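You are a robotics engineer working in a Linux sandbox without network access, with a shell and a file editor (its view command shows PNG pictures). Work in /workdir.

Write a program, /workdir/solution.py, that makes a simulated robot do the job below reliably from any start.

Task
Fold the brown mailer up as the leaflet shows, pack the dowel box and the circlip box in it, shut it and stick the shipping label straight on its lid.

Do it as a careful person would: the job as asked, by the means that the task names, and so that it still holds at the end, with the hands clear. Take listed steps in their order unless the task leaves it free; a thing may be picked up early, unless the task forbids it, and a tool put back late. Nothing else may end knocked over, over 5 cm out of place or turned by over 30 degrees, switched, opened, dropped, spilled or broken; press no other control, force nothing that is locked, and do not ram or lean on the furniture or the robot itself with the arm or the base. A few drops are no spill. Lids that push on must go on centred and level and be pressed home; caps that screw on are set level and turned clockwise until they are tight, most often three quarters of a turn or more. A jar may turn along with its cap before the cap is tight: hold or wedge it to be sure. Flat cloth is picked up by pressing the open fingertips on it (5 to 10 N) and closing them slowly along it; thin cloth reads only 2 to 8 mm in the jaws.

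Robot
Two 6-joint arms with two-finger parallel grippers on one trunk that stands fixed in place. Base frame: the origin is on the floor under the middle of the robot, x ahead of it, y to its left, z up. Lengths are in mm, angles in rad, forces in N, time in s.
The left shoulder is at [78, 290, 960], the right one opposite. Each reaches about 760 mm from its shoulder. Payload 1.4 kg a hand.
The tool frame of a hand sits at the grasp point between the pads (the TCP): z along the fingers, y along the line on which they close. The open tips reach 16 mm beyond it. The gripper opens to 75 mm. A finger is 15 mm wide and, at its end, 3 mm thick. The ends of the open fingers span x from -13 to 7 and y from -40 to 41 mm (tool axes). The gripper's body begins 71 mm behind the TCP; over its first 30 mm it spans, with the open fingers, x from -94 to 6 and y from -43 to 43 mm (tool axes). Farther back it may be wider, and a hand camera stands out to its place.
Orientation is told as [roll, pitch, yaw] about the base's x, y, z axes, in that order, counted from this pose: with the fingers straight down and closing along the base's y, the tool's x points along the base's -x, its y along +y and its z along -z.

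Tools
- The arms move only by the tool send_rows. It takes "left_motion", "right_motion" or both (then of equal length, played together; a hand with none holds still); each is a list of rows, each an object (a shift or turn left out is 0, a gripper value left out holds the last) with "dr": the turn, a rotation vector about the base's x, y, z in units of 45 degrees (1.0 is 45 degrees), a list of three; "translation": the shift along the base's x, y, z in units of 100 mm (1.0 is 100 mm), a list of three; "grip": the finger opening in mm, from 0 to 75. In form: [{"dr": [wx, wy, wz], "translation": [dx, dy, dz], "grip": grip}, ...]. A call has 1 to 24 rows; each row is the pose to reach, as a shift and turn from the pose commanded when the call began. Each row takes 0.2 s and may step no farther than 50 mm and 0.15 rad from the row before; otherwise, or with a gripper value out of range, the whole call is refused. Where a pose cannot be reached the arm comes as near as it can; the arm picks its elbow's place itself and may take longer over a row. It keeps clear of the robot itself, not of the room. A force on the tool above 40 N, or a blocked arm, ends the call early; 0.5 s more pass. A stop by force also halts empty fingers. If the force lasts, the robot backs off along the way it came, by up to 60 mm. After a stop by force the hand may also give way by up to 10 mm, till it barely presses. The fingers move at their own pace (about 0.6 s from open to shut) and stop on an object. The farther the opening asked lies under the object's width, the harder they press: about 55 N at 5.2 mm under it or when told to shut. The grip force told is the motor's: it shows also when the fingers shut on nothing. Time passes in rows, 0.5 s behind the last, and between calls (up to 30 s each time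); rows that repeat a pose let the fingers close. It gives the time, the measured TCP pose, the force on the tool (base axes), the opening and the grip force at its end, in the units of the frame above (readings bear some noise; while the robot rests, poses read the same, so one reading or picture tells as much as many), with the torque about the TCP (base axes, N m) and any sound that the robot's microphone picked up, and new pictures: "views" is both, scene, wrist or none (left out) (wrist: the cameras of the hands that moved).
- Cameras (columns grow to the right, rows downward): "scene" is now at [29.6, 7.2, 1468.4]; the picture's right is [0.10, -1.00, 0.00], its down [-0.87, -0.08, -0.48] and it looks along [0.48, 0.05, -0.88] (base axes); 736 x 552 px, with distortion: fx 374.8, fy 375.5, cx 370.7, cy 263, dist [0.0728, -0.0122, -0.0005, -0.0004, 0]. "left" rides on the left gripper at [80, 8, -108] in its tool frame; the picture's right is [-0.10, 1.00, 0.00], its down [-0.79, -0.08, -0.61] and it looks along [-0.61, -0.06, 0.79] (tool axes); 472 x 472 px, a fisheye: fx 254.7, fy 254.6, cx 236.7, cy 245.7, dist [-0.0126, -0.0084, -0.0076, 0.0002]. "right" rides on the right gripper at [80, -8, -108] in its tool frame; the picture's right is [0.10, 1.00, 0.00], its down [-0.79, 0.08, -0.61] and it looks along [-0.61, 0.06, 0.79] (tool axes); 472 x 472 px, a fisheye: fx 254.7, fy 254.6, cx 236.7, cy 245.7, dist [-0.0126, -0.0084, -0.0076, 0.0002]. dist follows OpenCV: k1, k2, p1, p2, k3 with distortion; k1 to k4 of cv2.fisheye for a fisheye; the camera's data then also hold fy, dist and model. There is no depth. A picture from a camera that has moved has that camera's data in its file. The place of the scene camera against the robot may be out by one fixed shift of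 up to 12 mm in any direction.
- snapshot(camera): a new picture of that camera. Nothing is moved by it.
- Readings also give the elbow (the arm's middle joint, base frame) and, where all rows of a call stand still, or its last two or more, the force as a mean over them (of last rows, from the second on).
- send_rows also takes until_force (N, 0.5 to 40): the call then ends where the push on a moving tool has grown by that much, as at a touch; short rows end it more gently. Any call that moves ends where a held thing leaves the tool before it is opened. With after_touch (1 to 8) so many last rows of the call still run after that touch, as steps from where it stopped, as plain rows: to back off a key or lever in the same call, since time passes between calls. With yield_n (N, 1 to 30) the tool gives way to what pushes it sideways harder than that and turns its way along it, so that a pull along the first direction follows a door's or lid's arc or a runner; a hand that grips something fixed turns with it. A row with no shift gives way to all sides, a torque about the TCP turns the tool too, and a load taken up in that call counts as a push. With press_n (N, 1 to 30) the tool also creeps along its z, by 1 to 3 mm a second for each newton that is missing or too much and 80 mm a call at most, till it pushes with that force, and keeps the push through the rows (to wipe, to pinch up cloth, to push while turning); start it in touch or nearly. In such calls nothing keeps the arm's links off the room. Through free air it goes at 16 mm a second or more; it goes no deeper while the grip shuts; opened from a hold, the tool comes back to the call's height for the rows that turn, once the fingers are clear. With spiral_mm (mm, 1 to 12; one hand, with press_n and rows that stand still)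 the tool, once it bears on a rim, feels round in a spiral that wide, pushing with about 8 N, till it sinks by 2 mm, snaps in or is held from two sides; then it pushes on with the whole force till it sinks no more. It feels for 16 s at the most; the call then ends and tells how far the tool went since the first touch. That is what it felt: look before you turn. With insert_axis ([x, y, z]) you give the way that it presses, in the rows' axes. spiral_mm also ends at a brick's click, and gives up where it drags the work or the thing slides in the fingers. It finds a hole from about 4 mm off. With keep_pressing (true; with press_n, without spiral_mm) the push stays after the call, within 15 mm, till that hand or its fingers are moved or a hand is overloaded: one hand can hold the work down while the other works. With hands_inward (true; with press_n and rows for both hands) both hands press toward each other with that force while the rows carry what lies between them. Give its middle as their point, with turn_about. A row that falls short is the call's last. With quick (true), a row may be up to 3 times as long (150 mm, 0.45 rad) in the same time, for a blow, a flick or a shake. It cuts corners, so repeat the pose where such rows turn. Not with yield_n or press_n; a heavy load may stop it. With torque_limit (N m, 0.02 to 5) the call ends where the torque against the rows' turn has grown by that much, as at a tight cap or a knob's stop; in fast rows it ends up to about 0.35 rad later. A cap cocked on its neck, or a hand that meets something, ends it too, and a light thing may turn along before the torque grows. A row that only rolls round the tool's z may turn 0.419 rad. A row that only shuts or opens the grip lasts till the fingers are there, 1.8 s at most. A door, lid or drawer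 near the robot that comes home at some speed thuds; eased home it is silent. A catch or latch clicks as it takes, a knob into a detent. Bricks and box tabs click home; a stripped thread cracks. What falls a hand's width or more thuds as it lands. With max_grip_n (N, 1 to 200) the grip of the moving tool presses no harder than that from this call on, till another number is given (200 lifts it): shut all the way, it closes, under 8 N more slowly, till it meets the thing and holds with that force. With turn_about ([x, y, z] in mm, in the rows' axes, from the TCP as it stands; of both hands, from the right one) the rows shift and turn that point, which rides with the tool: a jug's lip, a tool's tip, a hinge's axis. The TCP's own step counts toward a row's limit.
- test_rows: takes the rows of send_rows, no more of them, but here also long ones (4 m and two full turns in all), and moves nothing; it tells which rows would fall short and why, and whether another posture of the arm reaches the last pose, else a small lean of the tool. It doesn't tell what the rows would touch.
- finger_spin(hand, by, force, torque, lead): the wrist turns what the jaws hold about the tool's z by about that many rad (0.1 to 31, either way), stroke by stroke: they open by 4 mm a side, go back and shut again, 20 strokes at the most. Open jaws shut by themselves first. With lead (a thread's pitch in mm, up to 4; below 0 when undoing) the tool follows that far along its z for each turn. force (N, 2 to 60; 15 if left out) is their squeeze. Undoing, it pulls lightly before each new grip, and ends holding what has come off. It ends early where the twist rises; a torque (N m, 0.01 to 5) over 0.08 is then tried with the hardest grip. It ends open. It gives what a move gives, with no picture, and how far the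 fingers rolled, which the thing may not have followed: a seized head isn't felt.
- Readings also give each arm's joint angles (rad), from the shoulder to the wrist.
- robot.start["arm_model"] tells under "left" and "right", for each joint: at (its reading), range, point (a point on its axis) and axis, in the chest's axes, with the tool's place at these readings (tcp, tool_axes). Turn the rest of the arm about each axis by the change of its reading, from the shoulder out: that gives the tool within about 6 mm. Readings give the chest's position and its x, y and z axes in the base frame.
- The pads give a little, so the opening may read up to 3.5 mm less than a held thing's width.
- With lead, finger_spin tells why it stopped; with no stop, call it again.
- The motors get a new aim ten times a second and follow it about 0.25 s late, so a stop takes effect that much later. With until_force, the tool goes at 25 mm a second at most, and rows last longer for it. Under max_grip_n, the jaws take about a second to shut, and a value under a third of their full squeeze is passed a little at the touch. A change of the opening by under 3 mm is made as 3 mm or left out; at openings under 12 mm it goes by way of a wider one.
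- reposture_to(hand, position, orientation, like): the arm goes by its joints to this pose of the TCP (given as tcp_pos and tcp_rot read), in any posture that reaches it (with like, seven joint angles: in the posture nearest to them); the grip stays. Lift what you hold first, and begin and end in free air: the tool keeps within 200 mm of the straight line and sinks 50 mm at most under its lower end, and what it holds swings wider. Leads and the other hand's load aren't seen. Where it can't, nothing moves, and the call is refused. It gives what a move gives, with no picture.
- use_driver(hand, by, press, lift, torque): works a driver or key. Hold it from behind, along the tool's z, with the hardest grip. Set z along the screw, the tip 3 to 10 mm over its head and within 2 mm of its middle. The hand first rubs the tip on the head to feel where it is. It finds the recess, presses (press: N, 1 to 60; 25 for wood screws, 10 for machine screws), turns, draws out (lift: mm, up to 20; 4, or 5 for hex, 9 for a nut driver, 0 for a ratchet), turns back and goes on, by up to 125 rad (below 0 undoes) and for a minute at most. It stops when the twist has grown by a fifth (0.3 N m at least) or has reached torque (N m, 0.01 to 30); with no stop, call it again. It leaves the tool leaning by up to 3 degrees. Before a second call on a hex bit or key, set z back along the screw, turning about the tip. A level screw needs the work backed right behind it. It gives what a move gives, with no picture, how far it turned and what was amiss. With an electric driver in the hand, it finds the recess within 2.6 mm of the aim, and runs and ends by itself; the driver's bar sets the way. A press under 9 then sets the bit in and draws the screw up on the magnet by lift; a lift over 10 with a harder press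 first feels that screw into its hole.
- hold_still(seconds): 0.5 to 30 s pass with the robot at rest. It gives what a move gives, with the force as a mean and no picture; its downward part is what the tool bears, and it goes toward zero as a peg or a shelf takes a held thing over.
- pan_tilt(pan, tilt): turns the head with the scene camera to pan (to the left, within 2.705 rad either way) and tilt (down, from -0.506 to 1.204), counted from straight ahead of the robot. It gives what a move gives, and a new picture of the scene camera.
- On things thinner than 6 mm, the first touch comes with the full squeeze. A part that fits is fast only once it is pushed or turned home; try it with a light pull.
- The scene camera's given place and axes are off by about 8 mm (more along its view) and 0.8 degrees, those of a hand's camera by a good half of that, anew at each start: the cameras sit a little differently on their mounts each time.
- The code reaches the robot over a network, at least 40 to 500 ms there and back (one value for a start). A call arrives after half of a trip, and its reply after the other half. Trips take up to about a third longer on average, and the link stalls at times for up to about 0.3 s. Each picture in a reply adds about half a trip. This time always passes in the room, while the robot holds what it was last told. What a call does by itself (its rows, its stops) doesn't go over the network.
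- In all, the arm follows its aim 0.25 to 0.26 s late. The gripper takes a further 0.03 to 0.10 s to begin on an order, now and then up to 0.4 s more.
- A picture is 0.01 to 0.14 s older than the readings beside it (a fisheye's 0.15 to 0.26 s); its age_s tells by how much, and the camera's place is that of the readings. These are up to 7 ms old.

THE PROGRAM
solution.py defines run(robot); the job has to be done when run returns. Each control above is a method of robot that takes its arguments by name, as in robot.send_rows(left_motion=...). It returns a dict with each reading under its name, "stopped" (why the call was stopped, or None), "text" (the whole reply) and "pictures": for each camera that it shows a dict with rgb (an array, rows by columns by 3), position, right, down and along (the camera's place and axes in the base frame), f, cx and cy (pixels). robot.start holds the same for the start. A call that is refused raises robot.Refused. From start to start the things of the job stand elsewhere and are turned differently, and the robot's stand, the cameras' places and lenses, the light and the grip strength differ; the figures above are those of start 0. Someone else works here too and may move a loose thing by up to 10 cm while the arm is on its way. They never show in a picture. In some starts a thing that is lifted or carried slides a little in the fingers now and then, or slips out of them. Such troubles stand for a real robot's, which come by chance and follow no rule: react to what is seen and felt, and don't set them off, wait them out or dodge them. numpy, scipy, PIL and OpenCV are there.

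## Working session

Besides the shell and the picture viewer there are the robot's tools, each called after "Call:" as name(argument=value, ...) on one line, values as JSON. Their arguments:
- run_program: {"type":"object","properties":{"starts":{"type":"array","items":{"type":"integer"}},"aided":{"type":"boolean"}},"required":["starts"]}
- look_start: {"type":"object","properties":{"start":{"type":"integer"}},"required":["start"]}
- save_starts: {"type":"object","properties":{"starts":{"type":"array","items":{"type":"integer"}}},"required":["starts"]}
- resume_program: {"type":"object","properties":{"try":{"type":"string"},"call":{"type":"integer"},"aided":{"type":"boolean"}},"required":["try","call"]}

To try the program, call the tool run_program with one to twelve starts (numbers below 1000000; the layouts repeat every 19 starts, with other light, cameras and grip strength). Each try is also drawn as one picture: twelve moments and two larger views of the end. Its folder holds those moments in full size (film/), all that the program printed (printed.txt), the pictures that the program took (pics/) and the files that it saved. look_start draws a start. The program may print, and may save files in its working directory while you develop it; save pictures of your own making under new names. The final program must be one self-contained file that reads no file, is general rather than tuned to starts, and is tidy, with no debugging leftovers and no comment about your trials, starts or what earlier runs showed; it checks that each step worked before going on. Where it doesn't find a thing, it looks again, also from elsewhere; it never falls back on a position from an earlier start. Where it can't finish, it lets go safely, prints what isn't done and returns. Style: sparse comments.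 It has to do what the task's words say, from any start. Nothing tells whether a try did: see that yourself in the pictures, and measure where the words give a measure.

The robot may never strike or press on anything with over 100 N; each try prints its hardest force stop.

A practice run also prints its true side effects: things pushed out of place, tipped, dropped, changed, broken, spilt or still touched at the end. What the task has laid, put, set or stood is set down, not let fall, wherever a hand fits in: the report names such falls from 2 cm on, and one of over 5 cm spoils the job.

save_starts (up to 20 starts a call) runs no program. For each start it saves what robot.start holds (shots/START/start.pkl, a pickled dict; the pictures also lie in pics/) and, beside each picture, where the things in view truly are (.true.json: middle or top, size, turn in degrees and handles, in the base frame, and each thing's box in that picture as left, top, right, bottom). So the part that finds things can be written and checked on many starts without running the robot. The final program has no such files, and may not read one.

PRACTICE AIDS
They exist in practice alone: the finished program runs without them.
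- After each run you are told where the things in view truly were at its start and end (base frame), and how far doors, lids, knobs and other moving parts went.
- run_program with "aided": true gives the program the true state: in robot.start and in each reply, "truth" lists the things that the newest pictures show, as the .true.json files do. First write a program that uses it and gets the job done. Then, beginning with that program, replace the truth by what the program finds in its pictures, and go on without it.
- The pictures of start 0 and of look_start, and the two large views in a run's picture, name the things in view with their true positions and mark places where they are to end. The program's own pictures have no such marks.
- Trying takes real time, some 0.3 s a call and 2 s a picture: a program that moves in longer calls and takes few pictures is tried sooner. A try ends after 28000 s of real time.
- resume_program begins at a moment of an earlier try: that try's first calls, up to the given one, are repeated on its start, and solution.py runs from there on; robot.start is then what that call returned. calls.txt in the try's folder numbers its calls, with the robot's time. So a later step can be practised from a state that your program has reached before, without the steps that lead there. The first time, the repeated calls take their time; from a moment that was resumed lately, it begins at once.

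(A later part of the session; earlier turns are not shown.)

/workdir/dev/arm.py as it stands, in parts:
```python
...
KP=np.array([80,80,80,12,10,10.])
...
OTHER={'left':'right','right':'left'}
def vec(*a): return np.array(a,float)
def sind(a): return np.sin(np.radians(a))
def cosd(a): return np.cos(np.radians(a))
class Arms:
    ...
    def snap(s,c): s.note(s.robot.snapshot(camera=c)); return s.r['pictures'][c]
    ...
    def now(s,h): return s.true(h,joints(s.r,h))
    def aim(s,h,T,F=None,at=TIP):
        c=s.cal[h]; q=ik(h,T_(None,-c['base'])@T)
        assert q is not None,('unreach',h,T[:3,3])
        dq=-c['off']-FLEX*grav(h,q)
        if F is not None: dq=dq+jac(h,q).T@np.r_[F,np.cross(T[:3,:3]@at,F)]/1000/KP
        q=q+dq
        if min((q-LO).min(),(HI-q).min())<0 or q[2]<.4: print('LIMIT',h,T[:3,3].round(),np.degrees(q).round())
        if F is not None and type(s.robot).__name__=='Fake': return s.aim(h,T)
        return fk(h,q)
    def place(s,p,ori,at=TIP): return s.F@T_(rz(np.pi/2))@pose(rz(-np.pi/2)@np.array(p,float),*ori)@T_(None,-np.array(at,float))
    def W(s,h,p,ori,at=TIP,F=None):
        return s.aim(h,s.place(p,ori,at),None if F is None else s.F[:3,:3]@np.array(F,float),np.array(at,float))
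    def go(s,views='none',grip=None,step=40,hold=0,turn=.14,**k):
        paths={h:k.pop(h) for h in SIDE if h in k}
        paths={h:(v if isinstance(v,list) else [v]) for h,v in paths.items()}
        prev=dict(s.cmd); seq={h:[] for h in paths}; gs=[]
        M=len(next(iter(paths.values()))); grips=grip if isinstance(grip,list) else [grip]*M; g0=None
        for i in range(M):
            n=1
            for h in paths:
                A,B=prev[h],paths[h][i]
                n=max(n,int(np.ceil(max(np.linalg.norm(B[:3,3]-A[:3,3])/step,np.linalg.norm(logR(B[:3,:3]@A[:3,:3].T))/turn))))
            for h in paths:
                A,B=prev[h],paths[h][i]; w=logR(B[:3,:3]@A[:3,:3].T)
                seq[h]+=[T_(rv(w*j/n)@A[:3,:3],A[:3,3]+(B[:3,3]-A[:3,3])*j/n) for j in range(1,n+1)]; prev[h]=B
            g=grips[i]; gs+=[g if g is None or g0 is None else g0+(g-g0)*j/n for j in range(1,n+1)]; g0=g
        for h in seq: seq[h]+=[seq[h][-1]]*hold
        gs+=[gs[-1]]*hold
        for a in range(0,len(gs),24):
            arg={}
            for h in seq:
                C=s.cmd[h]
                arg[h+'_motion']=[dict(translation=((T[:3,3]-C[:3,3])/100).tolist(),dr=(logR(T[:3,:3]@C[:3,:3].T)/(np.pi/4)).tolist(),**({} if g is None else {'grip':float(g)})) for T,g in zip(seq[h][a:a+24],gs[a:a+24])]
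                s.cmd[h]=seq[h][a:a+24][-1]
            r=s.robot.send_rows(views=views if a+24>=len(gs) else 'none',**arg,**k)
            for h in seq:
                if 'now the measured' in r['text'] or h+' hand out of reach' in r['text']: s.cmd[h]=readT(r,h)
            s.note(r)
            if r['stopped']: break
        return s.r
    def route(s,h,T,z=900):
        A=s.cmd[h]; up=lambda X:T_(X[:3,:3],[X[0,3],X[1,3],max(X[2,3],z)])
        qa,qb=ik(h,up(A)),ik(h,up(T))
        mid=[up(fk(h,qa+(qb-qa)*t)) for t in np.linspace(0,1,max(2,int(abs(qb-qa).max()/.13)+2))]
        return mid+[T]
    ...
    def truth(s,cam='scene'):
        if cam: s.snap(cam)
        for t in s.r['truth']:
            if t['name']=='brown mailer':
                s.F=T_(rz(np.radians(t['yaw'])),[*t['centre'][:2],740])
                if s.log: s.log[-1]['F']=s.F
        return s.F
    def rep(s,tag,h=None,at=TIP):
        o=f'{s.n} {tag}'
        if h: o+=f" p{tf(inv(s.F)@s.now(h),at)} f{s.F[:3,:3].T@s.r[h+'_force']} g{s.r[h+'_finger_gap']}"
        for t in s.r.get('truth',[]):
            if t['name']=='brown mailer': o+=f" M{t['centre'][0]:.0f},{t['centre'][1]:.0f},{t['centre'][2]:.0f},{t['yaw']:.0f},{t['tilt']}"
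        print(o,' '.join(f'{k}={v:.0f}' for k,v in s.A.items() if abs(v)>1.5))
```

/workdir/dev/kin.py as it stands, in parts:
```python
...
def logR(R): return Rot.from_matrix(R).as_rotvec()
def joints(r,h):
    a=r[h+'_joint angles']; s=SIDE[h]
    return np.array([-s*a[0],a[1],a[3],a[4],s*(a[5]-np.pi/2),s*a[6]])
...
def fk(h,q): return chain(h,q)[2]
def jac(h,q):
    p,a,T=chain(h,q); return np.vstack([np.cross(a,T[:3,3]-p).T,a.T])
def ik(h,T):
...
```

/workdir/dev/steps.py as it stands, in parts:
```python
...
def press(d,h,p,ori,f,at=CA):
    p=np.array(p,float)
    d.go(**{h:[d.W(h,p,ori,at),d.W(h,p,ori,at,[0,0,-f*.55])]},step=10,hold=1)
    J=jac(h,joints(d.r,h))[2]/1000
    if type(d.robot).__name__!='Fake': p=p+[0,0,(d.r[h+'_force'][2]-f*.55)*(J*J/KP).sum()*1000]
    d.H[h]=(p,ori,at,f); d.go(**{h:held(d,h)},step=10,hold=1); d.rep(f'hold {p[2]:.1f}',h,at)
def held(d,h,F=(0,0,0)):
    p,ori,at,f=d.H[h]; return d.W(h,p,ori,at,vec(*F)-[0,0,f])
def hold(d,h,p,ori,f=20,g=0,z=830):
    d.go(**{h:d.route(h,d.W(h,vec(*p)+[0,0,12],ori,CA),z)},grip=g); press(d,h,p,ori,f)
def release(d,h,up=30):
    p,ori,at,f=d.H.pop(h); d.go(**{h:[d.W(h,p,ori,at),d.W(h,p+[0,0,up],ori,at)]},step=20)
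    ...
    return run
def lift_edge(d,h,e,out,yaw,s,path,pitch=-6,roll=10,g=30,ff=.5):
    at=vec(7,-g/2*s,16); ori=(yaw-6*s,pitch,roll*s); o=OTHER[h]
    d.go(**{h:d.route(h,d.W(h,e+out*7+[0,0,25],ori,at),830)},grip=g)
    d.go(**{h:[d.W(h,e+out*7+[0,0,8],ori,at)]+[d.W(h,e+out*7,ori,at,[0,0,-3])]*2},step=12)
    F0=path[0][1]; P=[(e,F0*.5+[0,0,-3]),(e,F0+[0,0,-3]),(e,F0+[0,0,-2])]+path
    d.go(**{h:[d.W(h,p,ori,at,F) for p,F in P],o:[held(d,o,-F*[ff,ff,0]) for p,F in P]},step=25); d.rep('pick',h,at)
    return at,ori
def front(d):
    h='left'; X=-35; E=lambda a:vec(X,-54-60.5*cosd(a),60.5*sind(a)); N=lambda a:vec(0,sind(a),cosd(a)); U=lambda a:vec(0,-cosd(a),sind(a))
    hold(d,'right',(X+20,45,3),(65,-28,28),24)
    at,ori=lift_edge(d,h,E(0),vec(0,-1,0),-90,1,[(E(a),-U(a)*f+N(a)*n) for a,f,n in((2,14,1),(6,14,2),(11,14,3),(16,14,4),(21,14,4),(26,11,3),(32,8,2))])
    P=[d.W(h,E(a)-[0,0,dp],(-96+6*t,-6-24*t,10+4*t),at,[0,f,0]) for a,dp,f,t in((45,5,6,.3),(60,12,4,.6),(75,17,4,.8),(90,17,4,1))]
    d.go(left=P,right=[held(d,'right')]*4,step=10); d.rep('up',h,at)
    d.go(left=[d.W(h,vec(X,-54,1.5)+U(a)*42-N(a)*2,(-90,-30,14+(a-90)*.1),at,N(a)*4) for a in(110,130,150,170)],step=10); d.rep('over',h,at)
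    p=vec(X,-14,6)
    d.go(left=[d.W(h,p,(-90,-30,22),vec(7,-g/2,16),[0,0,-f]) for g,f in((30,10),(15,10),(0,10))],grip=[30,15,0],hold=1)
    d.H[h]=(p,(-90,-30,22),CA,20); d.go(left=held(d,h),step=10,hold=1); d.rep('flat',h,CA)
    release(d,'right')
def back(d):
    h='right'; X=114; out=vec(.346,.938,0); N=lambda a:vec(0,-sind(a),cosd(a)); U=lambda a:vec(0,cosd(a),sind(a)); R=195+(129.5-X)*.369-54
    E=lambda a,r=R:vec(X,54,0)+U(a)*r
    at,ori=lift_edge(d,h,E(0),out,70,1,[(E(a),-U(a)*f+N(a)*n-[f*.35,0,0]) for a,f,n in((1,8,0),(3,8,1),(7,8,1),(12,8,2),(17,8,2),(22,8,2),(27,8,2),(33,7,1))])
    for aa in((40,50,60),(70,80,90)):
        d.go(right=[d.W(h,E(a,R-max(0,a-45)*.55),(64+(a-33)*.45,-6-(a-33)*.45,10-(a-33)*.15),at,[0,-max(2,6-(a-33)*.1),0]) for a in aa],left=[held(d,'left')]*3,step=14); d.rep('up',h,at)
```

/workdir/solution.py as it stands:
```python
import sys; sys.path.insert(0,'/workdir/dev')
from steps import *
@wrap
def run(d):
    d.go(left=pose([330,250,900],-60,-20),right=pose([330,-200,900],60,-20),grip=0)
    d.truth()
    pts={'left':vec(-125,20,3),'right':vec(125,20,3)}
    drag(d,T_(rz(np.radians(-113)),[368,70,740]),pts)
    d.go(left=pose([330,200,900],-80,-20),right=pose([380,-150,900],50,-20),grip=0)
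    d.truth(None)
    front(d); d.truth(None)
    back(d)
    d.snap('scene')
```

Call:
run_program(starts=[0], aided=true)

```text
start 0: the program crashed; ended at 40 s after 16 calls; force stops 0; side effects: mb mailer is still touched; picture: runs/027_start0/film.png
truly, at the start (base frame, mm): brown mailer middle [323.0, 43.0, 741.0], turned -91.0 degrees; dowel box middle [564.0, -256.0, 748.0], turned -102.0 degrees; brown mailer inside top [327.0, 42.0, 743.0], turned -91.0 degrees; circlip box middle [464.0, -216.0, 749.0], turned -3.0 degrees; shipping label middle [511.0, 326.0, 815.0], turned -60.0 degrees; brown mailer left outer wall middle [325.0, 162.0, 741.0], turned to -0.0 degrees (shut 90.0, open 0.0); brown mailer left wall top middle [326.0, 195.0, 741.0], turned to 0.0 degrees (shut 90.0, open 0.0); brown mailer left front ear middle [242.0, 153.0, 741.0], turned to -0.0 degrees (shut 90.0, open 0.0); brown mailer left inner wall middle [326.0, 229.0, 741.0], turned to 0.0 degrees (shut 90.0, open 0.0); brown mailer left back ear middle [408.0, 150.0, 741.0], turned to 0.0 degrees (shut 90.0, open 0.0); brown mailer front wall middle [239.0, 44.0, 741.0], turned to 0.0 degrees (shut 90.0, open 0.0); brown mailer back wall middle [408.0, 41.0, 741.0], turned to -0.0 degrees (shut 90.0, open 0.0); brown mailer left lid wing middle [493.0, 139.0, 741.0], turned to 0.0 degrees (shut 90.0, open 0.0); brown mailer lid middle [491.0, 40.0, 741.0], turned to -0.0 degrees (shut 90.0, open 0.0); brown mailer right front ear middle [238.0, -65.0, 741.0], turned to -0.0 degrees (shut 90.0, open 0.0); brown mailer right outer wall middle [321.0, -76.0, 741.0], turned to -0.0 degrees (shut 90.0, open 0.0)
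truly, at the end (base frame, mm): brown mailer middle [370.0, 76.0, 741.0], turned -112.0 degrees; dowel box middle [564.0, -256.0, 748.0], turned -102.0 degrees; brown mailer inside top [374.0, 74.0, 743.0], turned -112.0 degrees; circlip box middle [464.0, -216.0, 749.0], turned -3.0 degrees; shipping label middle [511.0, 326.0, 815.0], turned -60.0 degrees; brown mailer back wall middle [449.0, 44.0, 742.0], turned to 0.2 degrees (shut 90.0, open 0.0); brown mailer front wall middle [292.0, 108.0, 742.0], turned to 0.1 degrees (shut 90.0, open 0.0); brown mailer left outer wall middle [416.0, 186.0, 742.0], turned to 0.4 degrees (shut 90.0, open 0.0); brown mailer left front ear middle [335.0, 208.0, 742.0], turned to 0.0 degrees (shut 90.0, open 0.0); brown mailer left back ear middle [489.0, 145.0, 742.0], turned to 0.2 degrees (shut 90.0, open 0.0); brown mailer left wall top middle [428.0, 217.0, 742.0], turned to 0.4 degrees (shut 90.0, open 0.0); brown mailer lid middle [525.0, 12.0, 742.0], turned to -0.3 degrees (shut 90.0, open 0.0); brown mailer right back ear middle [406.0, -56.0, 742.0], turned to 0.1 degrees (shut 90.0, open 0.0); brown mailer right outer wall middle [325.0, -34.0, 742.0], turned to 0.3 degrees (shut 90.0, open 0.0); brown mailer left inner wall middle [441.0, 248.0, 742.0], turned to -0.0 degrees (shut 90.0, open 0.0); brown mailer left lid wing middle [563.0, 104.0, 742.0], turned to 0.1 degrees (shut 90.0, open 0.0)
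truly, parts that move: brown mailer left outer wall turns from 90 (shut) to 0 (open) degrees: -0 at the start, -0 to 1 on the way, 0.4 at the end; brown mailer left wall top turns from 90 (shut) to 0 (open) degrees: 0 at the start, 0 to 0.5 on the way, 0.4 at the end; brown mailer left front ear turns from 90 (shut) to 0 (open) degrees: -0 at the start, -0.1 to -0 on the way, 0 at the end; brown mailer left inner wall turns from 90 (shut) to 0 (open) degrees: 0 at the start, 0 to 0 on the way, -0 at the end; brown mailer left back ear turns from 90 (shut) to 0 (open) degrees: 0 at the start, 0 to 0.2 on the way, 0.2 at the end; brown mailer front wall turns from 90 (shut) to 0 (open) degrees: 0 at the start, 0 to 6.6 on the way, 0.1 at the end; brown mailer back wall turns from 90 (shut) to 0 (open) degrees: -0 at the start, -0 to 6.7 on the way, 0.2 at the end; brown mailer left lid wing turns from 90 (shut) to 0 (open) degrees: 0 at the start, 0 to 0.1 on the way, 0.1 at the end
4 dragged M370,76,742,-112,0 
8 hold 4.8 p[-6.3 46.4 -4.3] f[ 1.   0.2 23.6] g0.0 M370,76,741,-112,0 
11 pick p[ -33.7 -107.4   28.7] f[ 0.5 -8.5 -0.9] g30.7 M371,76,748,-112,7 bw=7 fw=7
12 up p[-36.5 -24.6  56. ] f[ 0.  -1.6  0.2] g30.0 M370,76,742,-112,0 
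13 over p[-38.7 -20.5   5.1] f[-0.2  0.3 -0.6] g30.0 M370,76,742,-112,0 
15 flat p[-41.9 -24.4   0.2] f[-1.5 -1.9 21.6] g0.0 M370,76,741,-112,0 
real 41
Traceback (most recent call last):
  File "/workdir/dev/steps.py", line 28, in run
    try: body(d)
         ~~~~^^^
  File "solution.py", line 12, in run
    back(d)
    ~~~~^^^
  File "/workdir/dev/steps.py", line 52, in back
    at,ori=lift_edge(d,h,E(0),out,70,1,[(E(a),-U(a)*f+N(a)*n-[f*.35,0,0]) for a,f,n in((1,8,0),(3,8,1),(7,8,1),(12,8,2),(17,8,2),(22,8,2),(27,8,2),(33,7,1))])
           ~~~~~~~~~^^^^^^^^^^^^^^^^^^^^^^^^^^^^^^^^^^^^^^^^^^^^^^^^^^^^^^^^^^^^^^^^^^^^^^^^^^^^^^^^^^^^^^^^^^^^^^^^^^^^^^^^^^^^^^^^^^^^^^^^^^^^^^^^^^^^^^^^^^
  File "/workdir/dev/steps.py", line 33, in lift_edge
    d.go(**{h:d.route(h,d.W(h,e+out*7+[0,0,25],ori,at),830)},grip=g)
                        ~~~^^^^^^^^^^^^^^^^^^^^^^^^^^^
  File "/workdir/dev/arm.py", line 48, in W
    return s.aim(h,s.place(p,ori,at),None if F is None else s.F[:3,:3]@np.array(F,float),np.array(at,float))
           ~~~~~^^^^^^^^^^^^^^^^^^^^^^^^^^^^^^^^^^^^^^^^^^^^^^^^^^^^^^^^^^^^^^^^^^^^^^^^^^^^^^^^^^^^^^^^^^^^
  File "/workdir/dev/arm.py", line 39, in aim
    assert q is not None,('unreach',h,T[:3,3])
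           ^^^^^^^^^^^^^
AssertionError: ('unreach', 'right', array([514.3, -97.3, 784. ]))
```

```bash
cd /workdir; python3 - <<'E'
s=open('/workdir/dev/steps.py').read()
a=s.index('def front('); b=s.index('def back')
s=s[:a]+'''def front(d):
    h='left'; X=-35; E=lambda a:vec(X,-54-60.5*cosd(a),60.5*sind(a)); N=lambda a:vec(0,sind(a),cosd(a)); U=lambda a:vec(0,-cosd(a),sind(a))
    hold(d,'right',(X+20,0,3),(65,-28,28),24)
    at,ori=lift_edge(d,h,E(0),vec(0,-1,0),-90,1,[(E(a),-U(a)*f+N(a)*n) for a,f,n in((2,14,1),(6,14,2),(11,14,3),(16,14,4),(21,14,4),(26,11,3),(32,8,2))])
    P=[d.W(h,E(a)-[0,0,dp],(-96+6*t,-6-24*t,10+10*t),at,[0,f,0]) for a,dp,f,t in((45,5,6,.3),(60,12,4,.6),(75,17,3,.8),(85,17,3,1))]
    d.go(left=P,right=[held(d,'right')]*4,step=10); d.rep('up',h,at)
    d.go(left=[d.W(h,[X,-105,30],(-90,-30,20),at),d.W(h,[X,-115,70],(-90,-30,20),at)],step=15); d.rep('off',h,at)
    release(d,'right',12); d.truth(None)
    d.go(left=d.W(h,[X,-122,60],(-90,-28,22),CA),right=d.W('right',(0,45,15),(65,-28,28),CA),grip=0)
    press(d,'right',(0,45,3),(65,-28,28),15)
    d.go(left=[d.W(h,[X,-120,22],(-90,-28,22),CA),d.W(h,[X,-90,25],(-90,-28,22),CA,[0,2,0])]+[d.W(h,vec(X,-54,1.5)+U(a)*42-N(a)*3,(-90,-30,22),CA,N(a)*4) for a in(70,90,110,130,150,170)],step=14); d.rep('over',h,at)
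    d.H[h]=(vec(X,-14,7),(-90,-30,22),CA,20); d.go(left=held(d,h),step=10,hold=1); d.rep('flat',h,CA)
    release(d,'right')
'''+s[b:].replace("(33,7,1))])","(33,7,1))],g=75,roll=6)").replace("10-(a-33)*.15","6-(a-33)*.1")
open('/workdir/dev/steps.py','w').write(s)
E
sed -i 's/radians(-113)),\[368,70,740\]/radians(-120)),[362,60,740]/' solution.py; python3 dev/dry.py
```

```text
DRY call 9: hands gap 64 body height 106 plate 23
DRY call 15: hands gap 99 body height 53 plate 24
DRY call 18: hands gap 53 body height 51 plate 21
DRY call 21: hands gap 17 body height 109 plate 99
real 11
dry ok 26 calls 45 s
```

Call:
run_program(starts=[0], aided=true)

```text
start 0: the program ran to its end; ended at 66 s after 27 calls; force stops 1, the hardest at 40 N; side effects: mb mailer is still touched; picture: runs/028_start0/film.png
truly, at the start (base frame, mm): brown mailer middle [323.0, 43.0, 741.0], turned -91.0 degrees; dowel box middle [564.0, -256.0, 748.0], turned -102.0 degrees; brown mailer inside top [327.0, 42.0, 743.0], turned -91.0 degrees; circlip box middle [464.0, -216.0, 749.0], turned -3.0 degrees; shipping label middle [511.0, 326.0, 815.0], turned -60.0 degrees; brown mailer left outer wall middle [325.0, 162.0, 741.0], turned to -0.0 degrees (shut 90.0, open 0.0); brown mailer left wall top middle [326.0, 195.0, 741.0], turned to 0.0 degrees (shut 90.0, open 0.0); brown mailer left front ear middle [242.0, 153.0, 741.0], turned to -0.0 degrees (shut 90.0, open 0.0); brown mailer left inner wall middle [326.0, 229.0, 741.0], turned to 0.0 degrees (shut 90.0, open 0.0); brown mailer left back ear middle [408.0, 150.0, 741.0], turned to 0.0 degrees (shut 90.0, open 0.0); brown mailer front wall middle [239.0, 44.0, 741.0], turned to 0.0 degrees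 (shut 90.0, open 0.0); brown mailer back wall middle [408.0, 41.0, 741.0], turned to -0.0 degrees (shut 90.0, open 0.0); brown mailer left lid wing middle [493.0, 139.0, 741.0], turned to 0.0 degrees (shut 90.0, open 0.0); brown mailer lid middle [491.0, 40.0, 741.0], turned to -0.0 degrees (shut 90.0, open 0.0); brown mailer right front ear middle [238.0, -65.0, 741.0], turned to -0.0 degrees (shut 90.0, open 0.0); brown mailer right outer wall middle [321.0, -76.0, 741.0], turned to -0.0 degrees (shut 90.0, open 0.0)
truly, at the end (base frame, mm): brown mailer middle [368.0, 67.0, 741.0], turned -122.0 degrees; dowel box middle [564.0, -256.0, 748.0], turned -102.0 degrees; brown mailer inside top [371.0, 65.0, 743.0], turned -122.0 degrees; circlip box middle [464.0, -216.0, 749.0], turned -3.0 degrees; shipping label middle [511.0, 326.0, 815.0], turned -60.0 degrees; brown mailer front wall middle [296.0, 111.0, 742.0], turned to 0.2 degrees (shut 90.0, open 0.0); brown mailer left outer wall middle [430.0, 168.0, 742.0], turned to 0.1 degrees (shut 90.0, open 0.0); brown mailer left front ear middle [354.0, 203.0, 742.0], turned to 0.0 degrees (shut 90.0, open 0.0); brown mailer left wall top middle [448.0, 197.0, 742.0], turned to 0.4 degrees (shut 90.0, open 0.0); brown mailer back wall middle [440.0, 22.0, 742.0], turned to 1.8 degrees (shut 90.0, open 0.0); brown mailer left back ear middle [496.0, 116.0, 742.0], turned to 0.1 degrees (shut 90.0, open 0.0); brown mailer right outer wall middle [305.0, -34.0, 742.0], turned to 0.0 degrees (shut 90.0, open 0.0); brown mailer right wall top middle [287.0, -63.0, 742.0], turned to 0.3 degrees (shut 90.0, open 0.0); brown mailer right inner wall middle [270.0, -91.0, 742.0], turned to -0.0 degrees (shut 90.0,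 open 0.0); brown mailer right back ear middle [381.0, -69.0, 742.0], turned to 0.1 degrees (shut 90.0, open 0.0); brown mailer left inner wall middle [466.0, 225.0, 742.0], turned to -0.0 degrees (shut 90.0, open 0.0)
truly, parts that move: brown mailer left outer wall turns from 90 (shut) to 0 (open) degrees: -0 at the start, -0 to 0.1 on the way, 0.1 at the end; brown mailer left wall top turns from 90 (shut) to 0 (open) degrees: 0 at the start, 0 to 0.5 on the way, 0.4 at the end; brown mailer left front ear turns from 90 (shut) to 0 (open) degrees: -0 at the start, -0 to -0 on the way, 0 at the end; brown mailer left inner wall turns from 90 (shut) to 0 (open) degrees: 0 at the start, 0 to 0 on the way, -0 at the end; brown mailer left back ear turns from 90 (shut) to 0 (open) degrees: 0 at the start, 0 to 0.1 on the way, 0.1 at the end; brown mailer front wall turns from 90 (shut) to 0 (open) degrees: 0 at the start, 0 to 0.2 on the way, 0.2 at the end; brown mailer back wall turns from 90 (shut) to 0 (open) degrees: -0 at the start, -0 to 15 on the way, 1.8 at the end; brown mailer left lid wing turns from 90 (shut) to 0 (open) degrees: 0 at the start, 0 to 0 on the way, 0 at the end
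5 dragged M368,67,742,-122,0 
9 hold 4.8 p[-7.6  2.7 -3.7] f[ 1.9 -0.7 23.5] g0.0 M368,67,741,-122,0 
12 pick p[-31.2 -44.   53.4] f[ 0.2 -1.1  0.6] g30.0 M368,67,741,-122,0 
13 up p[-38.1 -39.5  54.1] f[ 0.3 -1.8  0.3] g30.0 M368,67,741,-122,0 
14 off p[ -35.3 -115.1   67.4] f[ 0.5 -0.5 -1.8] g30.0 M368,67,741,-122,0 
18 hold 2.4 p[ 3.9 45.8  0.2] f[ 1.9 -0.7 14.7] g0.0 M368,67,741,-122,0 
19 over p[-33.3 -37.3   0.4] f[-0.7  0.5  0.9] g0.0 M368,67,741,-122,0 
20 flat p[-39.4 -27.8   0.7] f[-0.9 -2.5 21. ] g0.0 M368,67,741,-122,0 
24 pick p[112.3 175.3  70.5] f[3.7 4.8 0.5] g74.9 M368,67,741,-122,0 bw=15 rlw=21 lid=15
25 !! stopped in row 4 (left hand): the force on the tool passed its limit at 40 N (the readings are from after the stop); the commanded pose is now the measured one
25 up p[113.8 157.9  89.1] f[ 1.6 -1.5  0.4] g74.9 M368,66,741,-122,0 bw=2 rlw=4
26 up p[115.9  46.9 116. ] f[-0.8  0.5 -0.3] g74.9 M368,67,741,-122,0 bw=2 rlw=4
real 71
```

```bash
cd /workdir; cat > solution.py <<'E'
import sys; sys.path.insert(0,'/workdir/dev')
from steps import *
@wrap
def run(d):
    d.truth(None)
    h='left'; o='right'; X=-35; E=lambda a:vec(X,-54-60.5*cosd(a),60.5*sind(a)); N=lambda a:vec(0,sind(a),cosd(a)); U=lambda a:vec(0,-cosd(a),sind(a))
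    at=vec(7,-15,16); ori=(-96,-6,10); e=E(0); out=vec(0,-1,0)
    def mv(P,tag,**k):
        d.go(**{h:[d.W(h,p,ori,at,F) for p,F in P],o:[held(d,o,-vec(*F)*[.4,.4,0]) for p,F in P]},**k); d.rep(tag,h,at)
    mv([(e+out*7+[0,0,8],(0,0,0)),(e+out*7,(0,0,-5)),(e+out*7,(0,0,-5))],'land',step=12)
    mv([(e,(0,6,-7)),(e,(0,6,-7))],'push6',step=20)
    mv([(e,(0,14,-7)),(e,(0,14,-7))],'push14',step=20)
    mv([(e,(0,14,-2))],'light',step=20)
    for a,f,n in((2,14,1),(6,14,3),(11,14,5),(16,14,5),(21,14,5),(26,11,5),(32,8,4),(40,7,4)): mv([(E(a),-U(a)*f+N(a)*n)],f'a{a}',step=20)
    for a,dp,t in((50,7,.4),(60,12,.6),(75,17,.8),(90,17,1)):
        ori=(-96+6*t,-6-24*t,10+10*t); mv([(E(a)-[0,0,dp],(0,5,0))],f'a{a}',step=10,hold=2)
E
```

```text
(no output)
```

Call:
resume_program(try="028_start0", call=10, aided=true)

```text
start 0: the program ran to its end; ended at 52 s after 16 calls; force stops 1, the hardest at 40 N; side effects: mb mailer is still touched; picture: runs/029_start0/film.png
truly, at the start (base frame, mm): brown mailer middle [323.0, 43.0, 741.0], turned -91.0 degrees; dowel box middle [564.0, -256.0, 748.0], turned -102.0 degrees; brown mailer inside top [327.0, 42.0, 743.0], turned -91.0 degrees; circlip box middle [464.0, -216.0, 749.0], turned -3.0 degrees; shipping label middle [511.0, 326.0, 815.0], turned -60.0 degrees; brown mailer left outer wall middle [325.0, 162.0, 741.0], turned to -0.0 degrees (shut 90.0, open 0.0); brown mailer left wall top middle [326.0, 195.0, 741.0], turned to 0.0 degrees (shut 90.0, open 0.0); brown mailer left front ear middle [242.0, 153.0, 741.0], turned to -0.0 degrees (shut 90.0, open 0.0); brown mailer left inner wall middle [326.0, 229.0, 741.0], turned to 0.0 degrees (shut 90.0, open 0.0); brown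 mailer left back ear middle [408.0, 150.0, 741.0], turned to 0.0 degrees (shut 90.0, open 0.0); brown mailer front wall middle [239.0, 44.0, 741.0], turned to 0.0 degrees (shut 90.0, open 0.0); brown mailer back wall middle [408.0, 41.0, 741.0], turned to -0.0 degrees (shut 90.0, open 0.0); brown mailer left lid wing middle [493.0, 139.0, 741.0], turned to 0.0 degrees (shut 90.0, open 0.0); brown mailer lid middle [491.0, 40.0, 741.0], turned to -0.0 degrees (shut 90.0, open 0.0); brown mailer right front ear middle [238.0, -65.0, 741.0], turned to -0.0 degrees (shut 90.0, open 0.0); brown mailer right outer wall middle [321.0, -76.0, 741.0], turned to -0.0 degrees (shut 90.0, open 0.0)
truly, at the end (base frame, mm): brown mailer middle [369.0, 68.0, 741.0], turned -122.0 degrees; dowel box middle [564.0, -256.0, 748.0], turned -102.0 degrees; brown mailer inside top [372.0, 66.0, 743.0], turned -122.0 degrees; circlip box middle [464.0, -216.0, 749.0], turned -3.0 degrees; shipping label middle [511.0, 326.0, 815.0], turned -60.0 degrees; brown mailer back wall middle [441.0, 24.0, 741.0], turned to 0.0 degrees (shut 90.0, open 0.0); brown mailer front wall middle [298.0, 113.0, 742.0], turned to 0.9 degrees (shut 90.0, open 0.0); brown mailer left outer wall middle [432.0, 169.0, 741.0], turned to 0.0 degrees (shut 90.0, open 0.0); brown mailer left back ear middle [497.0, 117.0, 742.0], turned to 0.1 degrees (shut 90.0, open 0.0); brown mailer right outer wall middle [306.0, -33.0, 742.0], turned to 0.1 degrees (shut 90.0, open 0.0); brown mailer left front ear middle [356.0, 205.0, 742.0], turned to 0.0 degrees (shut 90.0, open 0.0); brown mailer right back ear middle [382.0, -68.0, 742.0], turned to 0.1 degrees (shut 90.0, open 0.0); brown mailer left wall top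 middle [450.0, 198.0, 742.0], turned to 0.4 degrees (shut 90.0, open 0.0); brown mailer right front ear middle [241.0, 20.0, 742.0], turned to 0.0 degrees (shut 90.0, open 0.0); brown mailer lid middle [511.0, -20.0, 742.0], turned to -0.0 degrees (shut 90.0, open 0.0); brown mailer right wall top middle [288.0, -61.0, 742.0], turned to 0.3 degrees (shut 90.0, open 0.0)
truly, parts that move: brown mailer left outer wall turns from 90 (shut) to 0 (open) degrees: -0 at the start, -0 to -0 on the way, 0 at the end; brown mailer left wall top turns from 90 (shut) to 0 (open) degrees: 0 at the start, 0 to 0.5 on the way, 0.4 at the end; brown mailer left front ear turns from 90 (shut) to 0 (open) degrees: -0 at the start, -0 to -0 on the way, 0 at the end; brown mailer left inner wall turns from 90 (shut) to 0 (open) degrees: 0 at the start, 0 to 0 on the way, -0 at the end; brown mailer left back ear turns from 90 (shut) to 0 (open) degrees: 0 at the start, 0 to 0.1 on the way, 0.1 at the end; brown mailer front wall turns from 90 (shut) to 0 (open) degrees: 0 at the start, 0 to 0.9 on the way, 0.9 at the end; brown mailer back wall turns from 90 (shut) to 0 (open) degrees: -0 at the start, -0 to -0 on the way, 0 at the end; brown mailer left lid wing turns from 90 (shut) to 0 (open) degrees: 0 at the start, 0 to 0 on the way, 0 at the end
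restored 0.0 10 /workdir/runs/028_start0/cmd.pkl
11 !! stopped in row 5 (left hand): the force on the tool passed its limit at 40 N (the readings are from after the stop); the commanded pose is now the measured one
11 land p[ -34.7 -125.8    1.5] f[-0.4 -0.5 -0.2] g30.0 M368,67,742,-122,0 
12 push6 p[ -33.3 -111.9    1.3] f[-0.1 -6.   8.3] g30.5 M368,67,741,-122,0 
13 push14 p[ -31.6 -108.5    1.9] f[ -0.  -12.8   6.1] g31.0 M368,67,741,-122,0 
14 light p[ -32.1 -108.1    2.4] f[  0.5 -12.7   2.1] g31.0 M368,67,741,-122,0 
15 !! stopped in row 1 (left hand): the arm was blocked (hand on something outside); the commanded pose is now the measured one
15 a2 p[ -33.3 -116.7    1.6] f[ 0.5 -0.2  1.4] g30.0 M369,68,741,-122,0 
16 !! stopped in row 8 (left hand): the arm was blocked (hand on something outside); the commanded pose is now the measured one
16 a6 p[ -33.4 -121.8    4.8] f[ 0.8 -0.7  0.3] g30.0 M369,68,741,-122,0 
17 a11 p[-27.7 -12.5  56.6] f[ 0.2 -9.2  3.5] g29.5 M369,68,741,-122,0 
18 a16 p[-28.1 -12.7  57. ] f[-0.4 -4.4 -1.6] g29.5 M369,68,741,-122,0 
19 a21 p[-27.7 -12.6  57.9] f[-0.  -5.1 -2.5] g29.5 M369,68,741,-122,0 
20 a26 p[-28.1 -13.7  58.8] f[-1.7 -2.2 -2.5] g29.8 M369,68,741,-122,0 
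21 a32 p[-28.6 -16.7  62.4] f[-0.4  1.2 -1. ] g30.0 M369,68,741,-122,0 
22 a40 p[-28.4 -22.7  62.9] f[ 0.3 -0.4 -1.7] g30.0 M369,68,741,-122,0 
23 a50 p[-34.7 -33.4  58.1] f[-0.1 -0.2 -1.5] g30.0 M369,68,741,-122,0 
24 a60 p[-36.2 -26.4  61.5] f[ 0.8 -0.8  0.2] g30.0 M369,68,741,-122,0 
25 a75 p[-35.8 -17.2  61.4] f[ 1.2 -0.2 -0.4] g30.0 M369,68,741,-122,0 
26 a90 p[-38.3  -3.   65.4] f[ 0.2 -2.1  0.6] g30.0 M369,68,741,-122,0 
real 30
```

```bash
cd /workdir; python3 - <<'E'
import sys; sys.path.insert(0,'/workdir/dev')
from arm import *
for run in('026','029'):
    for k,c,n,F,*H in pickle.load(open(glob.glob(f'runs/{run}*/cmd.pkl')[0],'rb')):
        q=joints({'left_joint angles':k[:7]},'left'); T=fk('left',q); qc=ik('left',c['left'])
        e=np.linalg.norm(T[:3,3]-c['left'][:3,3])
        if e>60: print(run,n,round(e),round(np.degrees(np.linalg.norm(logR(T[:3,:3].T@c['left'][:3,:3]))),1),np.degrees(qc-q),round(k[14]/.002,1))
E
```

```text
026 12 84 16.8 [  0.5  -0.5  -3.2 -12.3   2.1  -3.2] 34.1
026 13 77 15.6 [  0.4  -1.2  -2.8 -10.8   2.3  -2.7] 35.1
026 14 78 15.6 [  0.4  -1.6  -2.9 -10.4   2.3  -2.6] 36.1
026 15 78 15.6 [  0.4  -1.6  -2.9 -10.3   2.2  -2.6] 37.1
026 16 78 15.4 [  0.3  -1.5  -3.1 -10.1   2.2  -2.5] 38.1
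026 17 78 15.4 [  0.3  -1.6  -3.1 -10.    2.2  -2.6] 39.1
026 18 78 15.3 [ 0.4 -1.6 -3.2 -9.9  2.2 -2.6] 40.2
026 19 78 15.4 [  0.1  -1.6  -3.1 -10.    2.1  -2.5] 41.2
026 22 102 20.1 [  0.1  -1.2  -3.9 -14.4   1.6  -3.1] 47.1
026 23 96 18.9 [  0.3  -1.9  -3.5 -13.    1.7  -2.7] 48.1
026 24 95 18.8 [  0.2  -1.8  -3.5 -12.8   1.7  -2.8] 49.2
026 25 95 18.7 [  0.1  -1.7  -3.6 -12.8   1.7  -2.7] 50.2
026 26 94 18.6 [  0.1  -1.8  -3.5 -12.7   1.6  -2.7] 51.2
026 27 94 18.7 [  0.1  -1.9  -3.5 -12.7   1.6  -2.7] 52.3
026 28 94 18.5 [  0.2  -1.8  -3.8 -12.4   1.6  -2.6] 53.3
026 29 94 18.4 [  0.2  -1.7  -3.8 -12.4   1.4  -2.6] 54.3
026 30 91 18.6 [  0.3  -1.7  -3.1 -13.3   1.3  -2.7] 55.4
026 31 85 17.3 [  0.4  -1.2  -2.9 -12.7   1.1  -2.6] 56.4
029 13 103 20.7 [  0.1  -0.7  -3.7 -15.6   0.3  -3.3] 31.7
029 14 116 22.8 [ -0.   -1.4  -4.3 -16.3   1.2  -3.5] 32.7
```

```bash
cd /workdir
python3 - <<'E'
s=open('/workdir/dev/arm.py').read()
s=s.replace("""        if F is not None: dq=dq+jac(h,q).T@np.r_[F,np.cross(T[:3,:3]@at,F)]/1000/KP
""","""        if F is not None:
            J=jac(h,q); e=J.T@np.r_[F,np.cross(T[:3,:3]@at,F)]/1000/KP; x=J@e
            k=max(1,np.linalg.norm(x[:3])/104,np.linalg.norm(x[3:])/.35)
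            if k>1.08: print('clamp',h,round(k,2))
            dq=dq+e/k
""")
s=s.replace("""n=max(n,int(np.ceil(max(np.linalg.norm(B[:3,3]-A[:3,3])/step,""","""n=max(n,int(np.ceil(max(np.linalg.norm(B[:3,3]-A[:3,3])/(step[i] if isinstance(step,list) else step),""")
open('/workdir/dev/arm.py','w').write(s)
s=open('/workdir/dev/steps.py').read()
s=s.replace("""    d.go(**{h:[d.W(h,p,ori,at),d.W(h,p,ori,at,[0,0,-f*.55])]},step=10,hold=1)""","""    d.go(**{h:[d.W(h,p-[0,0,2],ori,at),d.W(h,p,ori,at,[0,0,-f*.55])]},step=[5,12],hold=1)""").replace("d.go(**{h:held(d,h)},step=10,hold=1); d.rep(f'hold","d.go(**{h:held(d,h)},step=15,hold=1); d.rep(f'hold")
s=s[:s.index('def lift_edge')]
s+='''def lift_edge(d,h,e,out,yaw,s,path,pitch=-6,roll=10,g=30,ff=.4):
    at=vec(7,-g/2*s,16); ori=(yaw-6*s,pitch,roll*s); o=OTHER[h]
    d.go(**{h:d.route(h,d.W(h,e+out*7+[0,0,12],ori,at),830)},grip=g)
    d.go(**{h:[d.W(h,e+out*7-[0,0,1],ori,at),d.W(h,e+out*7,ori,at,[0,0,-6])]},step=[5,7])
    F0=path[0][1]*[1,1,0]; P=[(e,F0*.5+[0,0,-7]),(e,F0+[0,0,-7]),(e,F0+[0,0,-6]),(e,F0+[0,0,-3])]+path
    d.go(**{h:[d.W(h,p,ori,at,F) for p,F in P],o:[held(d,o,-F*[ff,ff,0]) for p,F in P]},step=20); d.rep('pick',h,at)
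    return at,ori
def front(d):
    h='left'; X=-35; E=lambda a:vec(X,-54-60.5*cosd(a),60.5*sind(a)); N=lambda a:vec(0,sind(a),cosd(a)); U=lambda a:vec(0,-cosd(a),sind(a))
    hold(d,'right',(X+20,0,3),(65,-28,28),22)
    at,ori=lift_edge(d,h,E(0),vec(0,-1,0),-90,1,[(E(a),-U(a)*f+N(a)*n) for a,f,n in((1,12.5,0),(4,12.5,2),(8,12.5,3.5),(12,12.5,5),(16,12,5),(21,12,5),(26,11,5),(32,9,4))])
    for a,dp,f,t in((45,5,6,.3),(60,12,5,.6),(75,17,5,.8),(85,17,5,1)):
        d.go(left=d.W(h,E(a)-[0,0,dp],(-96+6*t,-6-24*t,10+10*t),at,[0,f,0]),right=held(d,'right'),step=14,hold=2); d.rep('up',h,at)
    d.go(left=[d.W(h,[X,-105,30],(-90,-30,20),at),d.W(h,[X,-115,70],(-90,-30,20),at)],step=15); d.rep('off',h,at)
def front2(d):
    h='left'; X=-35; N=lambda a:vec(0,sind(a),cosd(a)); U=lambda a:vec(0,-cosd(a),sind(a))
    release(d,'right',12); d.truth(None)
    d.go(left=d.W(h,[X,-122,60],(-90,-28,22),CA),right=d.W('right',(0,45,15),(65,-28,28),CA),grip=0)
    press(d,'right',(0,45,3),(65,-28,28),15)
    d.go(left=[d.W(h,[X,-120,22],(-90,-28,22),CA),d.W(h,[X,-90,25],(-90,-28,22),CA,[0,2,0])],step=14)
    for aa in((70,90),(110,),(130,),(150,),(165,)):
        d.go(left=[d.W(h,vec(X,-54,1.5)+U(a)*42-N(a)*3,(-90,-30,22),CA,N(a)*5) for a in aa],step=10,hold=2); d.rep('over',h,CA)
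    d.H[h]=(vec(X,-14,7),(-90,-30,22),CA,20); d.go(left=held(d,h),step=10,hold=1); d.rep('flat',h,CA)
    release(d,'right')
'''
open('/workdir/dev/steps.py','w').write(s)
E
cat > solution.py <<'E'
import sys; sys.path.insert(0,'/workdir/dev')
from steps import *
@wrap
def run(d):
    d.truth(None)
    front(d); front2(d)
    d.snap('scene')
E
python3 dev/dry.py 028 6
```

```text
restored 0.0 6 /workdir/runs/028_start0/cmd.pkl
clamp right 1.27
clamp left 1.11
clamp left 1.14
clamp left 1.18
clamp left 1.22
clamp left 1.17
clamp left 1.15
clamp right 1.3
clamp right 1.35
clamp right 1.35
clamp right 1.35
clamp right 1.35
clamp right 1.35
clamp right 1.35
clamp right 1.35
clamp right 1.35
clamp right 1.35
clamp right 1.34
clamp right 1.32
clamp right 1.27
clamp right 1.27
clamp right 1.27
clamp right 1.27
real 7
dry ok 30 calls 34 s
```

```bash
cd /workdir; python3 - <<'E'
import sys; sys.path.insert(0,'/workdir/dev')
from arm import *
for run in('027','028','029'):
    for k,c,n,F,*H in pickle.load(open(glob.glob(f'runs/{run}*/cmd.pkl')[0],'rb')):
      for h,a in(('left',k[:7]),('right',k[7:14])):
        q=joints({h+'_joint angles':a},h); T=fk(h,q); qc=ik(h,c[h])
        e=np.linalg.norm(T[:3,3]-c[h][:3,3])
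        if e>90 and (n<14): print(run,n,h,round(e),round(np.degrees(np.linalg.norm(logR(T[:3,:3].T@c[h][:3,:3]))),1),np.degrees(qc-q))
E
```

```text
027 8 right 122 19.0 [ 0.2  8.1  3.8  5.4 -9.9  2.3]
027 9 right 122 19.0 [ 0.2  8.1  3.8  5.4 -9.9  2.3]
027 10 right 122 19.0 [ 0.2  8.1  3.8  5.4 -9.9  2.3]
027 11 right 129 20.4 [ 1.4  8.3  4.6  7.1 -6.6  1.6]
027 12 right 124 19.0 [  0.2   7.9   4.5   4.9 -10.    2.6]
027 13 right 124 19.0 [  0.2   7.9   4.5   4.9 -10.    2.6]
028 9 right 127 21.4 [ 0.   7.7  3.9  9.  -8.1  2.3]
028 10 right 127 21.4 [ 0.   7.7  3.9  9.  -8.1  2.3]
028 11 right 127 21.3 [ 0.   7.7  3.7  9.  -8.1  2.3]
028 12 right 131 22.2 [ 1.4  7.9  4.1 10.3 -4.8  1.5]
028 13 right 128 21.2 [ 0.1  7.7  4.1  8.6 -8.4  2.5]
029 12 right 130 21.8 [ 0.6  7.8  4.3  9.5 -5.8  1.5]
029 13 left 103 20.7 [  0.1  -0.7  -3.7 -15.6   0.3  -3.3]
029 13 right 132 22.3 [ 1.8  7.5  4.7 10.1 -2.7  0.8]
```

```bash
cd /workdir; sed -i 's|k=max(1,np.linalg.norm(x\[:3\])/104,np.linalg.norm(x\[3:\])/.35)|k=max(1,abs(e).max()/.262)|' dev/arm.py; python3 dev/dry.py 028 6
```

```text
restored 0.0 6 /workdir/runs/028_start0/cmd.pkl
clamp left 1.11
real 8
dry ok 30 calls 34 s
```

Call:
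resume_program(try="028_start0", call=6, aided=true)

```text
start 0: the program ran to its end; ended at 64 s after 24 calls; force stops 0; side effects: mb mailer is still touched; picture: runs/030_start0/film.png
truly, at the start (base frame, mm): brown mailer middle [323.0, 43.0, 741.0], turned -91.0 degrees; dowel box middle [564.0, -256.0, 748.0], turned -102.0 degrees; brown mailer inside top [327.0, 42.0, 743.0], turned -91.0 degrees; circlip box middle [464.0, -216.0, 749.0], turned -3.0 degrees; shipping label middle [511.0, 326.0, 815.0], turned -60.0 degrees; brown mailer left outer wall middle [325.0, 162.0, 741.0], turned to -0.0 degrees (shut 90.0, open 0.0); brown mailer left wall top middle [326.0, 195.0, 741.0], turned to 0.0 degrees (shut 90.0, open 0.0); brown mailer left front ear middle [242.0, 153.0, 741.0], turned to -0.0 degrees (shut 90.0, open 0.0); brown mailer left inner wall middle [326.0, 229.0, 741.0], turned to 0.0 degrees (shut 90.0, open 0.0); brown mailer left back ear middle [408.0, 150.0, 741.0], turned to 0.0 degrees (shut 90.0, open 0.0); brown mailer front wall middle [239.0, 44.0, 741.0], turned to 0.0 degrees (shut 90.0, open 0.0); brown mailer back wall middle [408.0, 41.0, 741.0], turned to -0.0 degrees (shut 90.0, open 0.0); brown mailer left lid wing middle [493.0, 139.0, 741.0], turned to 0.0 degrees (shut 90.0, open 0.0); brown mailer lid middle [491.0, 40.0, 741.0], turned to -0.0 degrees (shut 90.0, open 0.0); brown mailer right front ear middle [238.0, -65.0, 741.0], turned to -0.0 degrees (shut 90.0, open 0.0); brown mailer right outer wall middle [321.0, -76.0, 741.0], turned to -0.0 degrees (shut 90.0, open 0.0)
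truly, at the end (base frame, mm): brown mailer middle [369.0, 66.0, 741.0], turned -122.0 degrees; dowel box middle [564.0, -256.0, 748.0], turned -102.0 degrees; brown mailer inside top [372.0, 64.0, 743.0], turned -122.0 degrees; circlip box middle [464.0, -216.0, 749.0], turned -3.0 degrees; shipping label middle [511.0, 326.0, 815.0], turned -60.0 degrees; brown mailer back wall middle [441.0, 22.0, 742.0], turned to 0.0 degrees (shut 90.0, open 0.0); brown mailer front wall middle [297.0, 111.0, 741.0], turned to 0.0 degrees (shut 90.0, open 0.0); brown mailer left outer wall middle [431.0, 168.0, 742.0], turned to 0.2 degrees (shut 90.0, open 0.0); brown mailer left front ear middle [355.0, 203.0, 741.0], turned to 0.0 degrees (shut 90.0, open 0.0); brown mailer right back ear middle [382.0, -70.0, 742.0], turned to 0.1 degrees (shut 90.0, open 0.0); brown mailer left wall top middle [449.0, 196.0, 742.0], turned to 0.4 degrees (shut 90.0, open 0.0); brown mailer lid middle [511.0, -22.0, 742.0], turned to -0.0 degrees (shut 90.0, open 0.0); brown mailer left back ear middle [497.0, 115.0, 742.0], turned to 0.1 degrees (shut 90.0, open 0.0); brown mailer right outer wall middle [306.0, -35.0, 742.0], turned to 0.1 degrees (shut 90.0, open 0.0); brown mailer left inner wall middle [467.0, 225.0, 742.0], turned to -0.0 degrees (shut 90.0, open 0.0); brown mailer right lid wing middle [459.0, -106.0, 742.0], turned to 0.0 degrees (shut 90.0, open 0.0)
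truly, parts that move: brown mailer left outer wall turns from 90 (shut) to 0 (open) degrees: -0 at the start, -0 to 0.2 on the way, 0.2 at the end; brown mailer left wall top turns from 90 (shut) to 0 (open) degrees: 0 at the start, 0 to 0.5 on the way, 0.4 at the end; brown mailer left front ear turns from 90 (shut) to 0 (open) degrees: -0 at the start, -0 to -0 on the way, 0 at the end; brown mailer left inner wall turns from 90 (shut) to 0 (open) degrees: 0 at the start, 0 to 0 on the way, -0 at the end; brown mailer left back ear turns from 90 (shut) to 0 (open) degrees: 0 at the start, 0 to 0.1 on the way, 0.1 at the end; brown mailer front wall turns from 90 (shut) to 0 (open) degrees: 0 at the start, 0 to 0 on the way, 0 at the end; brown mailer back wall turns from 90 (shut) to 0 (open) degrees: -0 at the start, -0 to -0 on the way, 0 at the end; brown mailer left lid wing turns from 90 (shut) to 0 (open) degrees: 0 at the start, 0 to 0 on the way, 0 at the end
restored 0.0 6 /workdir/runs/028_start0/cmd.pkl
9 hold 7.4 p[-9.4  3.8 -2.3] f[ 0.3 -0.1 20.2] g0.0 M368,67,741,-122,0 
clamp left 1.11
12 pick p[-28.  -26.8  64.7] f[-0.5  1.1  0.1] g30.0 M369,66,741,-122,0 
13 up p[-35.  -44.2  59.9] f[-0.3  0.6 -0.3] g30.0 M369,66,741,-122,0 
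14 up p[-37.5 -43.5  60.4] f[0.3 0.2 0.4] g30.0 M369,66,741,-122,0 
15 up p[-40.5 -32.3  59.7] f[ 0.8 -0.8  0. ] g30.0 M369,66,741,-122,0 
16 up p[-40.9 -24.2  61.3] f[ 0.5 -0.5  0.8] g30.0 M369,66,741,-122,0 
17 off p[ -34.9 -115.4   67.4] f[ 0.  -0.6 -0.7] g30.0 M369,66,741,-122,0 
21 hold 1.5 p[ 2.5 45.9 -0.4] f[ 1.8 -0.1 15.6] g0.0 M369,66,741,-122,0 
23 over p[-41.3 -21.3  66.4] f[-0.5 -0.8  0.8] g0.0 M369,66,741,-122,0 
24 over p[-40.7 -14.3  58.4] f[ 0.4 -0.2  0. ] g0.0 M369,66,741,-122,0 
25 over p[-39.2 -13.2  42.5] f[-0.2 -0.8  0.4] g0.0 M369,66,741,-122,0 
26 over p[-39.  -16.5  22.5] f[-0.   0.4  0. ] g0.0 M369,66,741,-122,0 
27 over p[-37.5 -22.    7.6] f[ 0.5 -0.5 -0.3] g0.0 M369,66,741,-122,0 
28 flat p[-40.2 -30.5   0.7] f[-0.3 -2.  22.8] g0.0 M369,66,741,-122,0 
real 44
```

```bash
cd /workdir; cat > solution.py <<'E'
import sys; sys.path.insert(0,'/workdir/dev')
from steps import *
@wrap
def run(d):
    d.truth(None)
    h='left'; o='right'; X=-35; E=lambda a:vec(X,-54-60.5*cosd(a),60.5*sind(a)); N=lambda a:vec(0,sind(a),cosd(a)); U=lambda a:vec(0,-cosd(a),sind(a))
    at=vec(7,-15,16); ori=(-96,-6,10); e=E(0); out=vec(0,-1,0)
    def mv(P,tag,**k):
        d.go(**{h:[d.W(h,p,ori,at,F) for p,F in P],o:[held(d,o,-vec(*F)*[.4,.4,0]) for p,F in P]},**k)
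        T=inv(d.F)@d.now(h); D=inv(d.F)@d.place(e,ori,at)
        print(tag,tf(T,at),d.F[:3,:3].T@d.r[h+'_force'],np.degrees(logR(T[:3,:3]@D[:3,:3].T)),d.A['fw'])
    mv([(e,(0,6,-7))],'p6',step=20)
    mv([(e,(0,12.5,-7))],'p12',step=20,views='wrist')
    mv([(e,(0,12.5,-3))],'light',step=20)
    for a,f,n in((1,12.5,0),(4,12.5,2),(8,12.5,3.5),(12,12.5,5),(16,12,5),(21,12,5),(26,11,5),(32,9,4)): mv([(E(a),-U(a)*f+N(a)*n)],f'a{a}',step=20)
E
```

```text
(no output)
```

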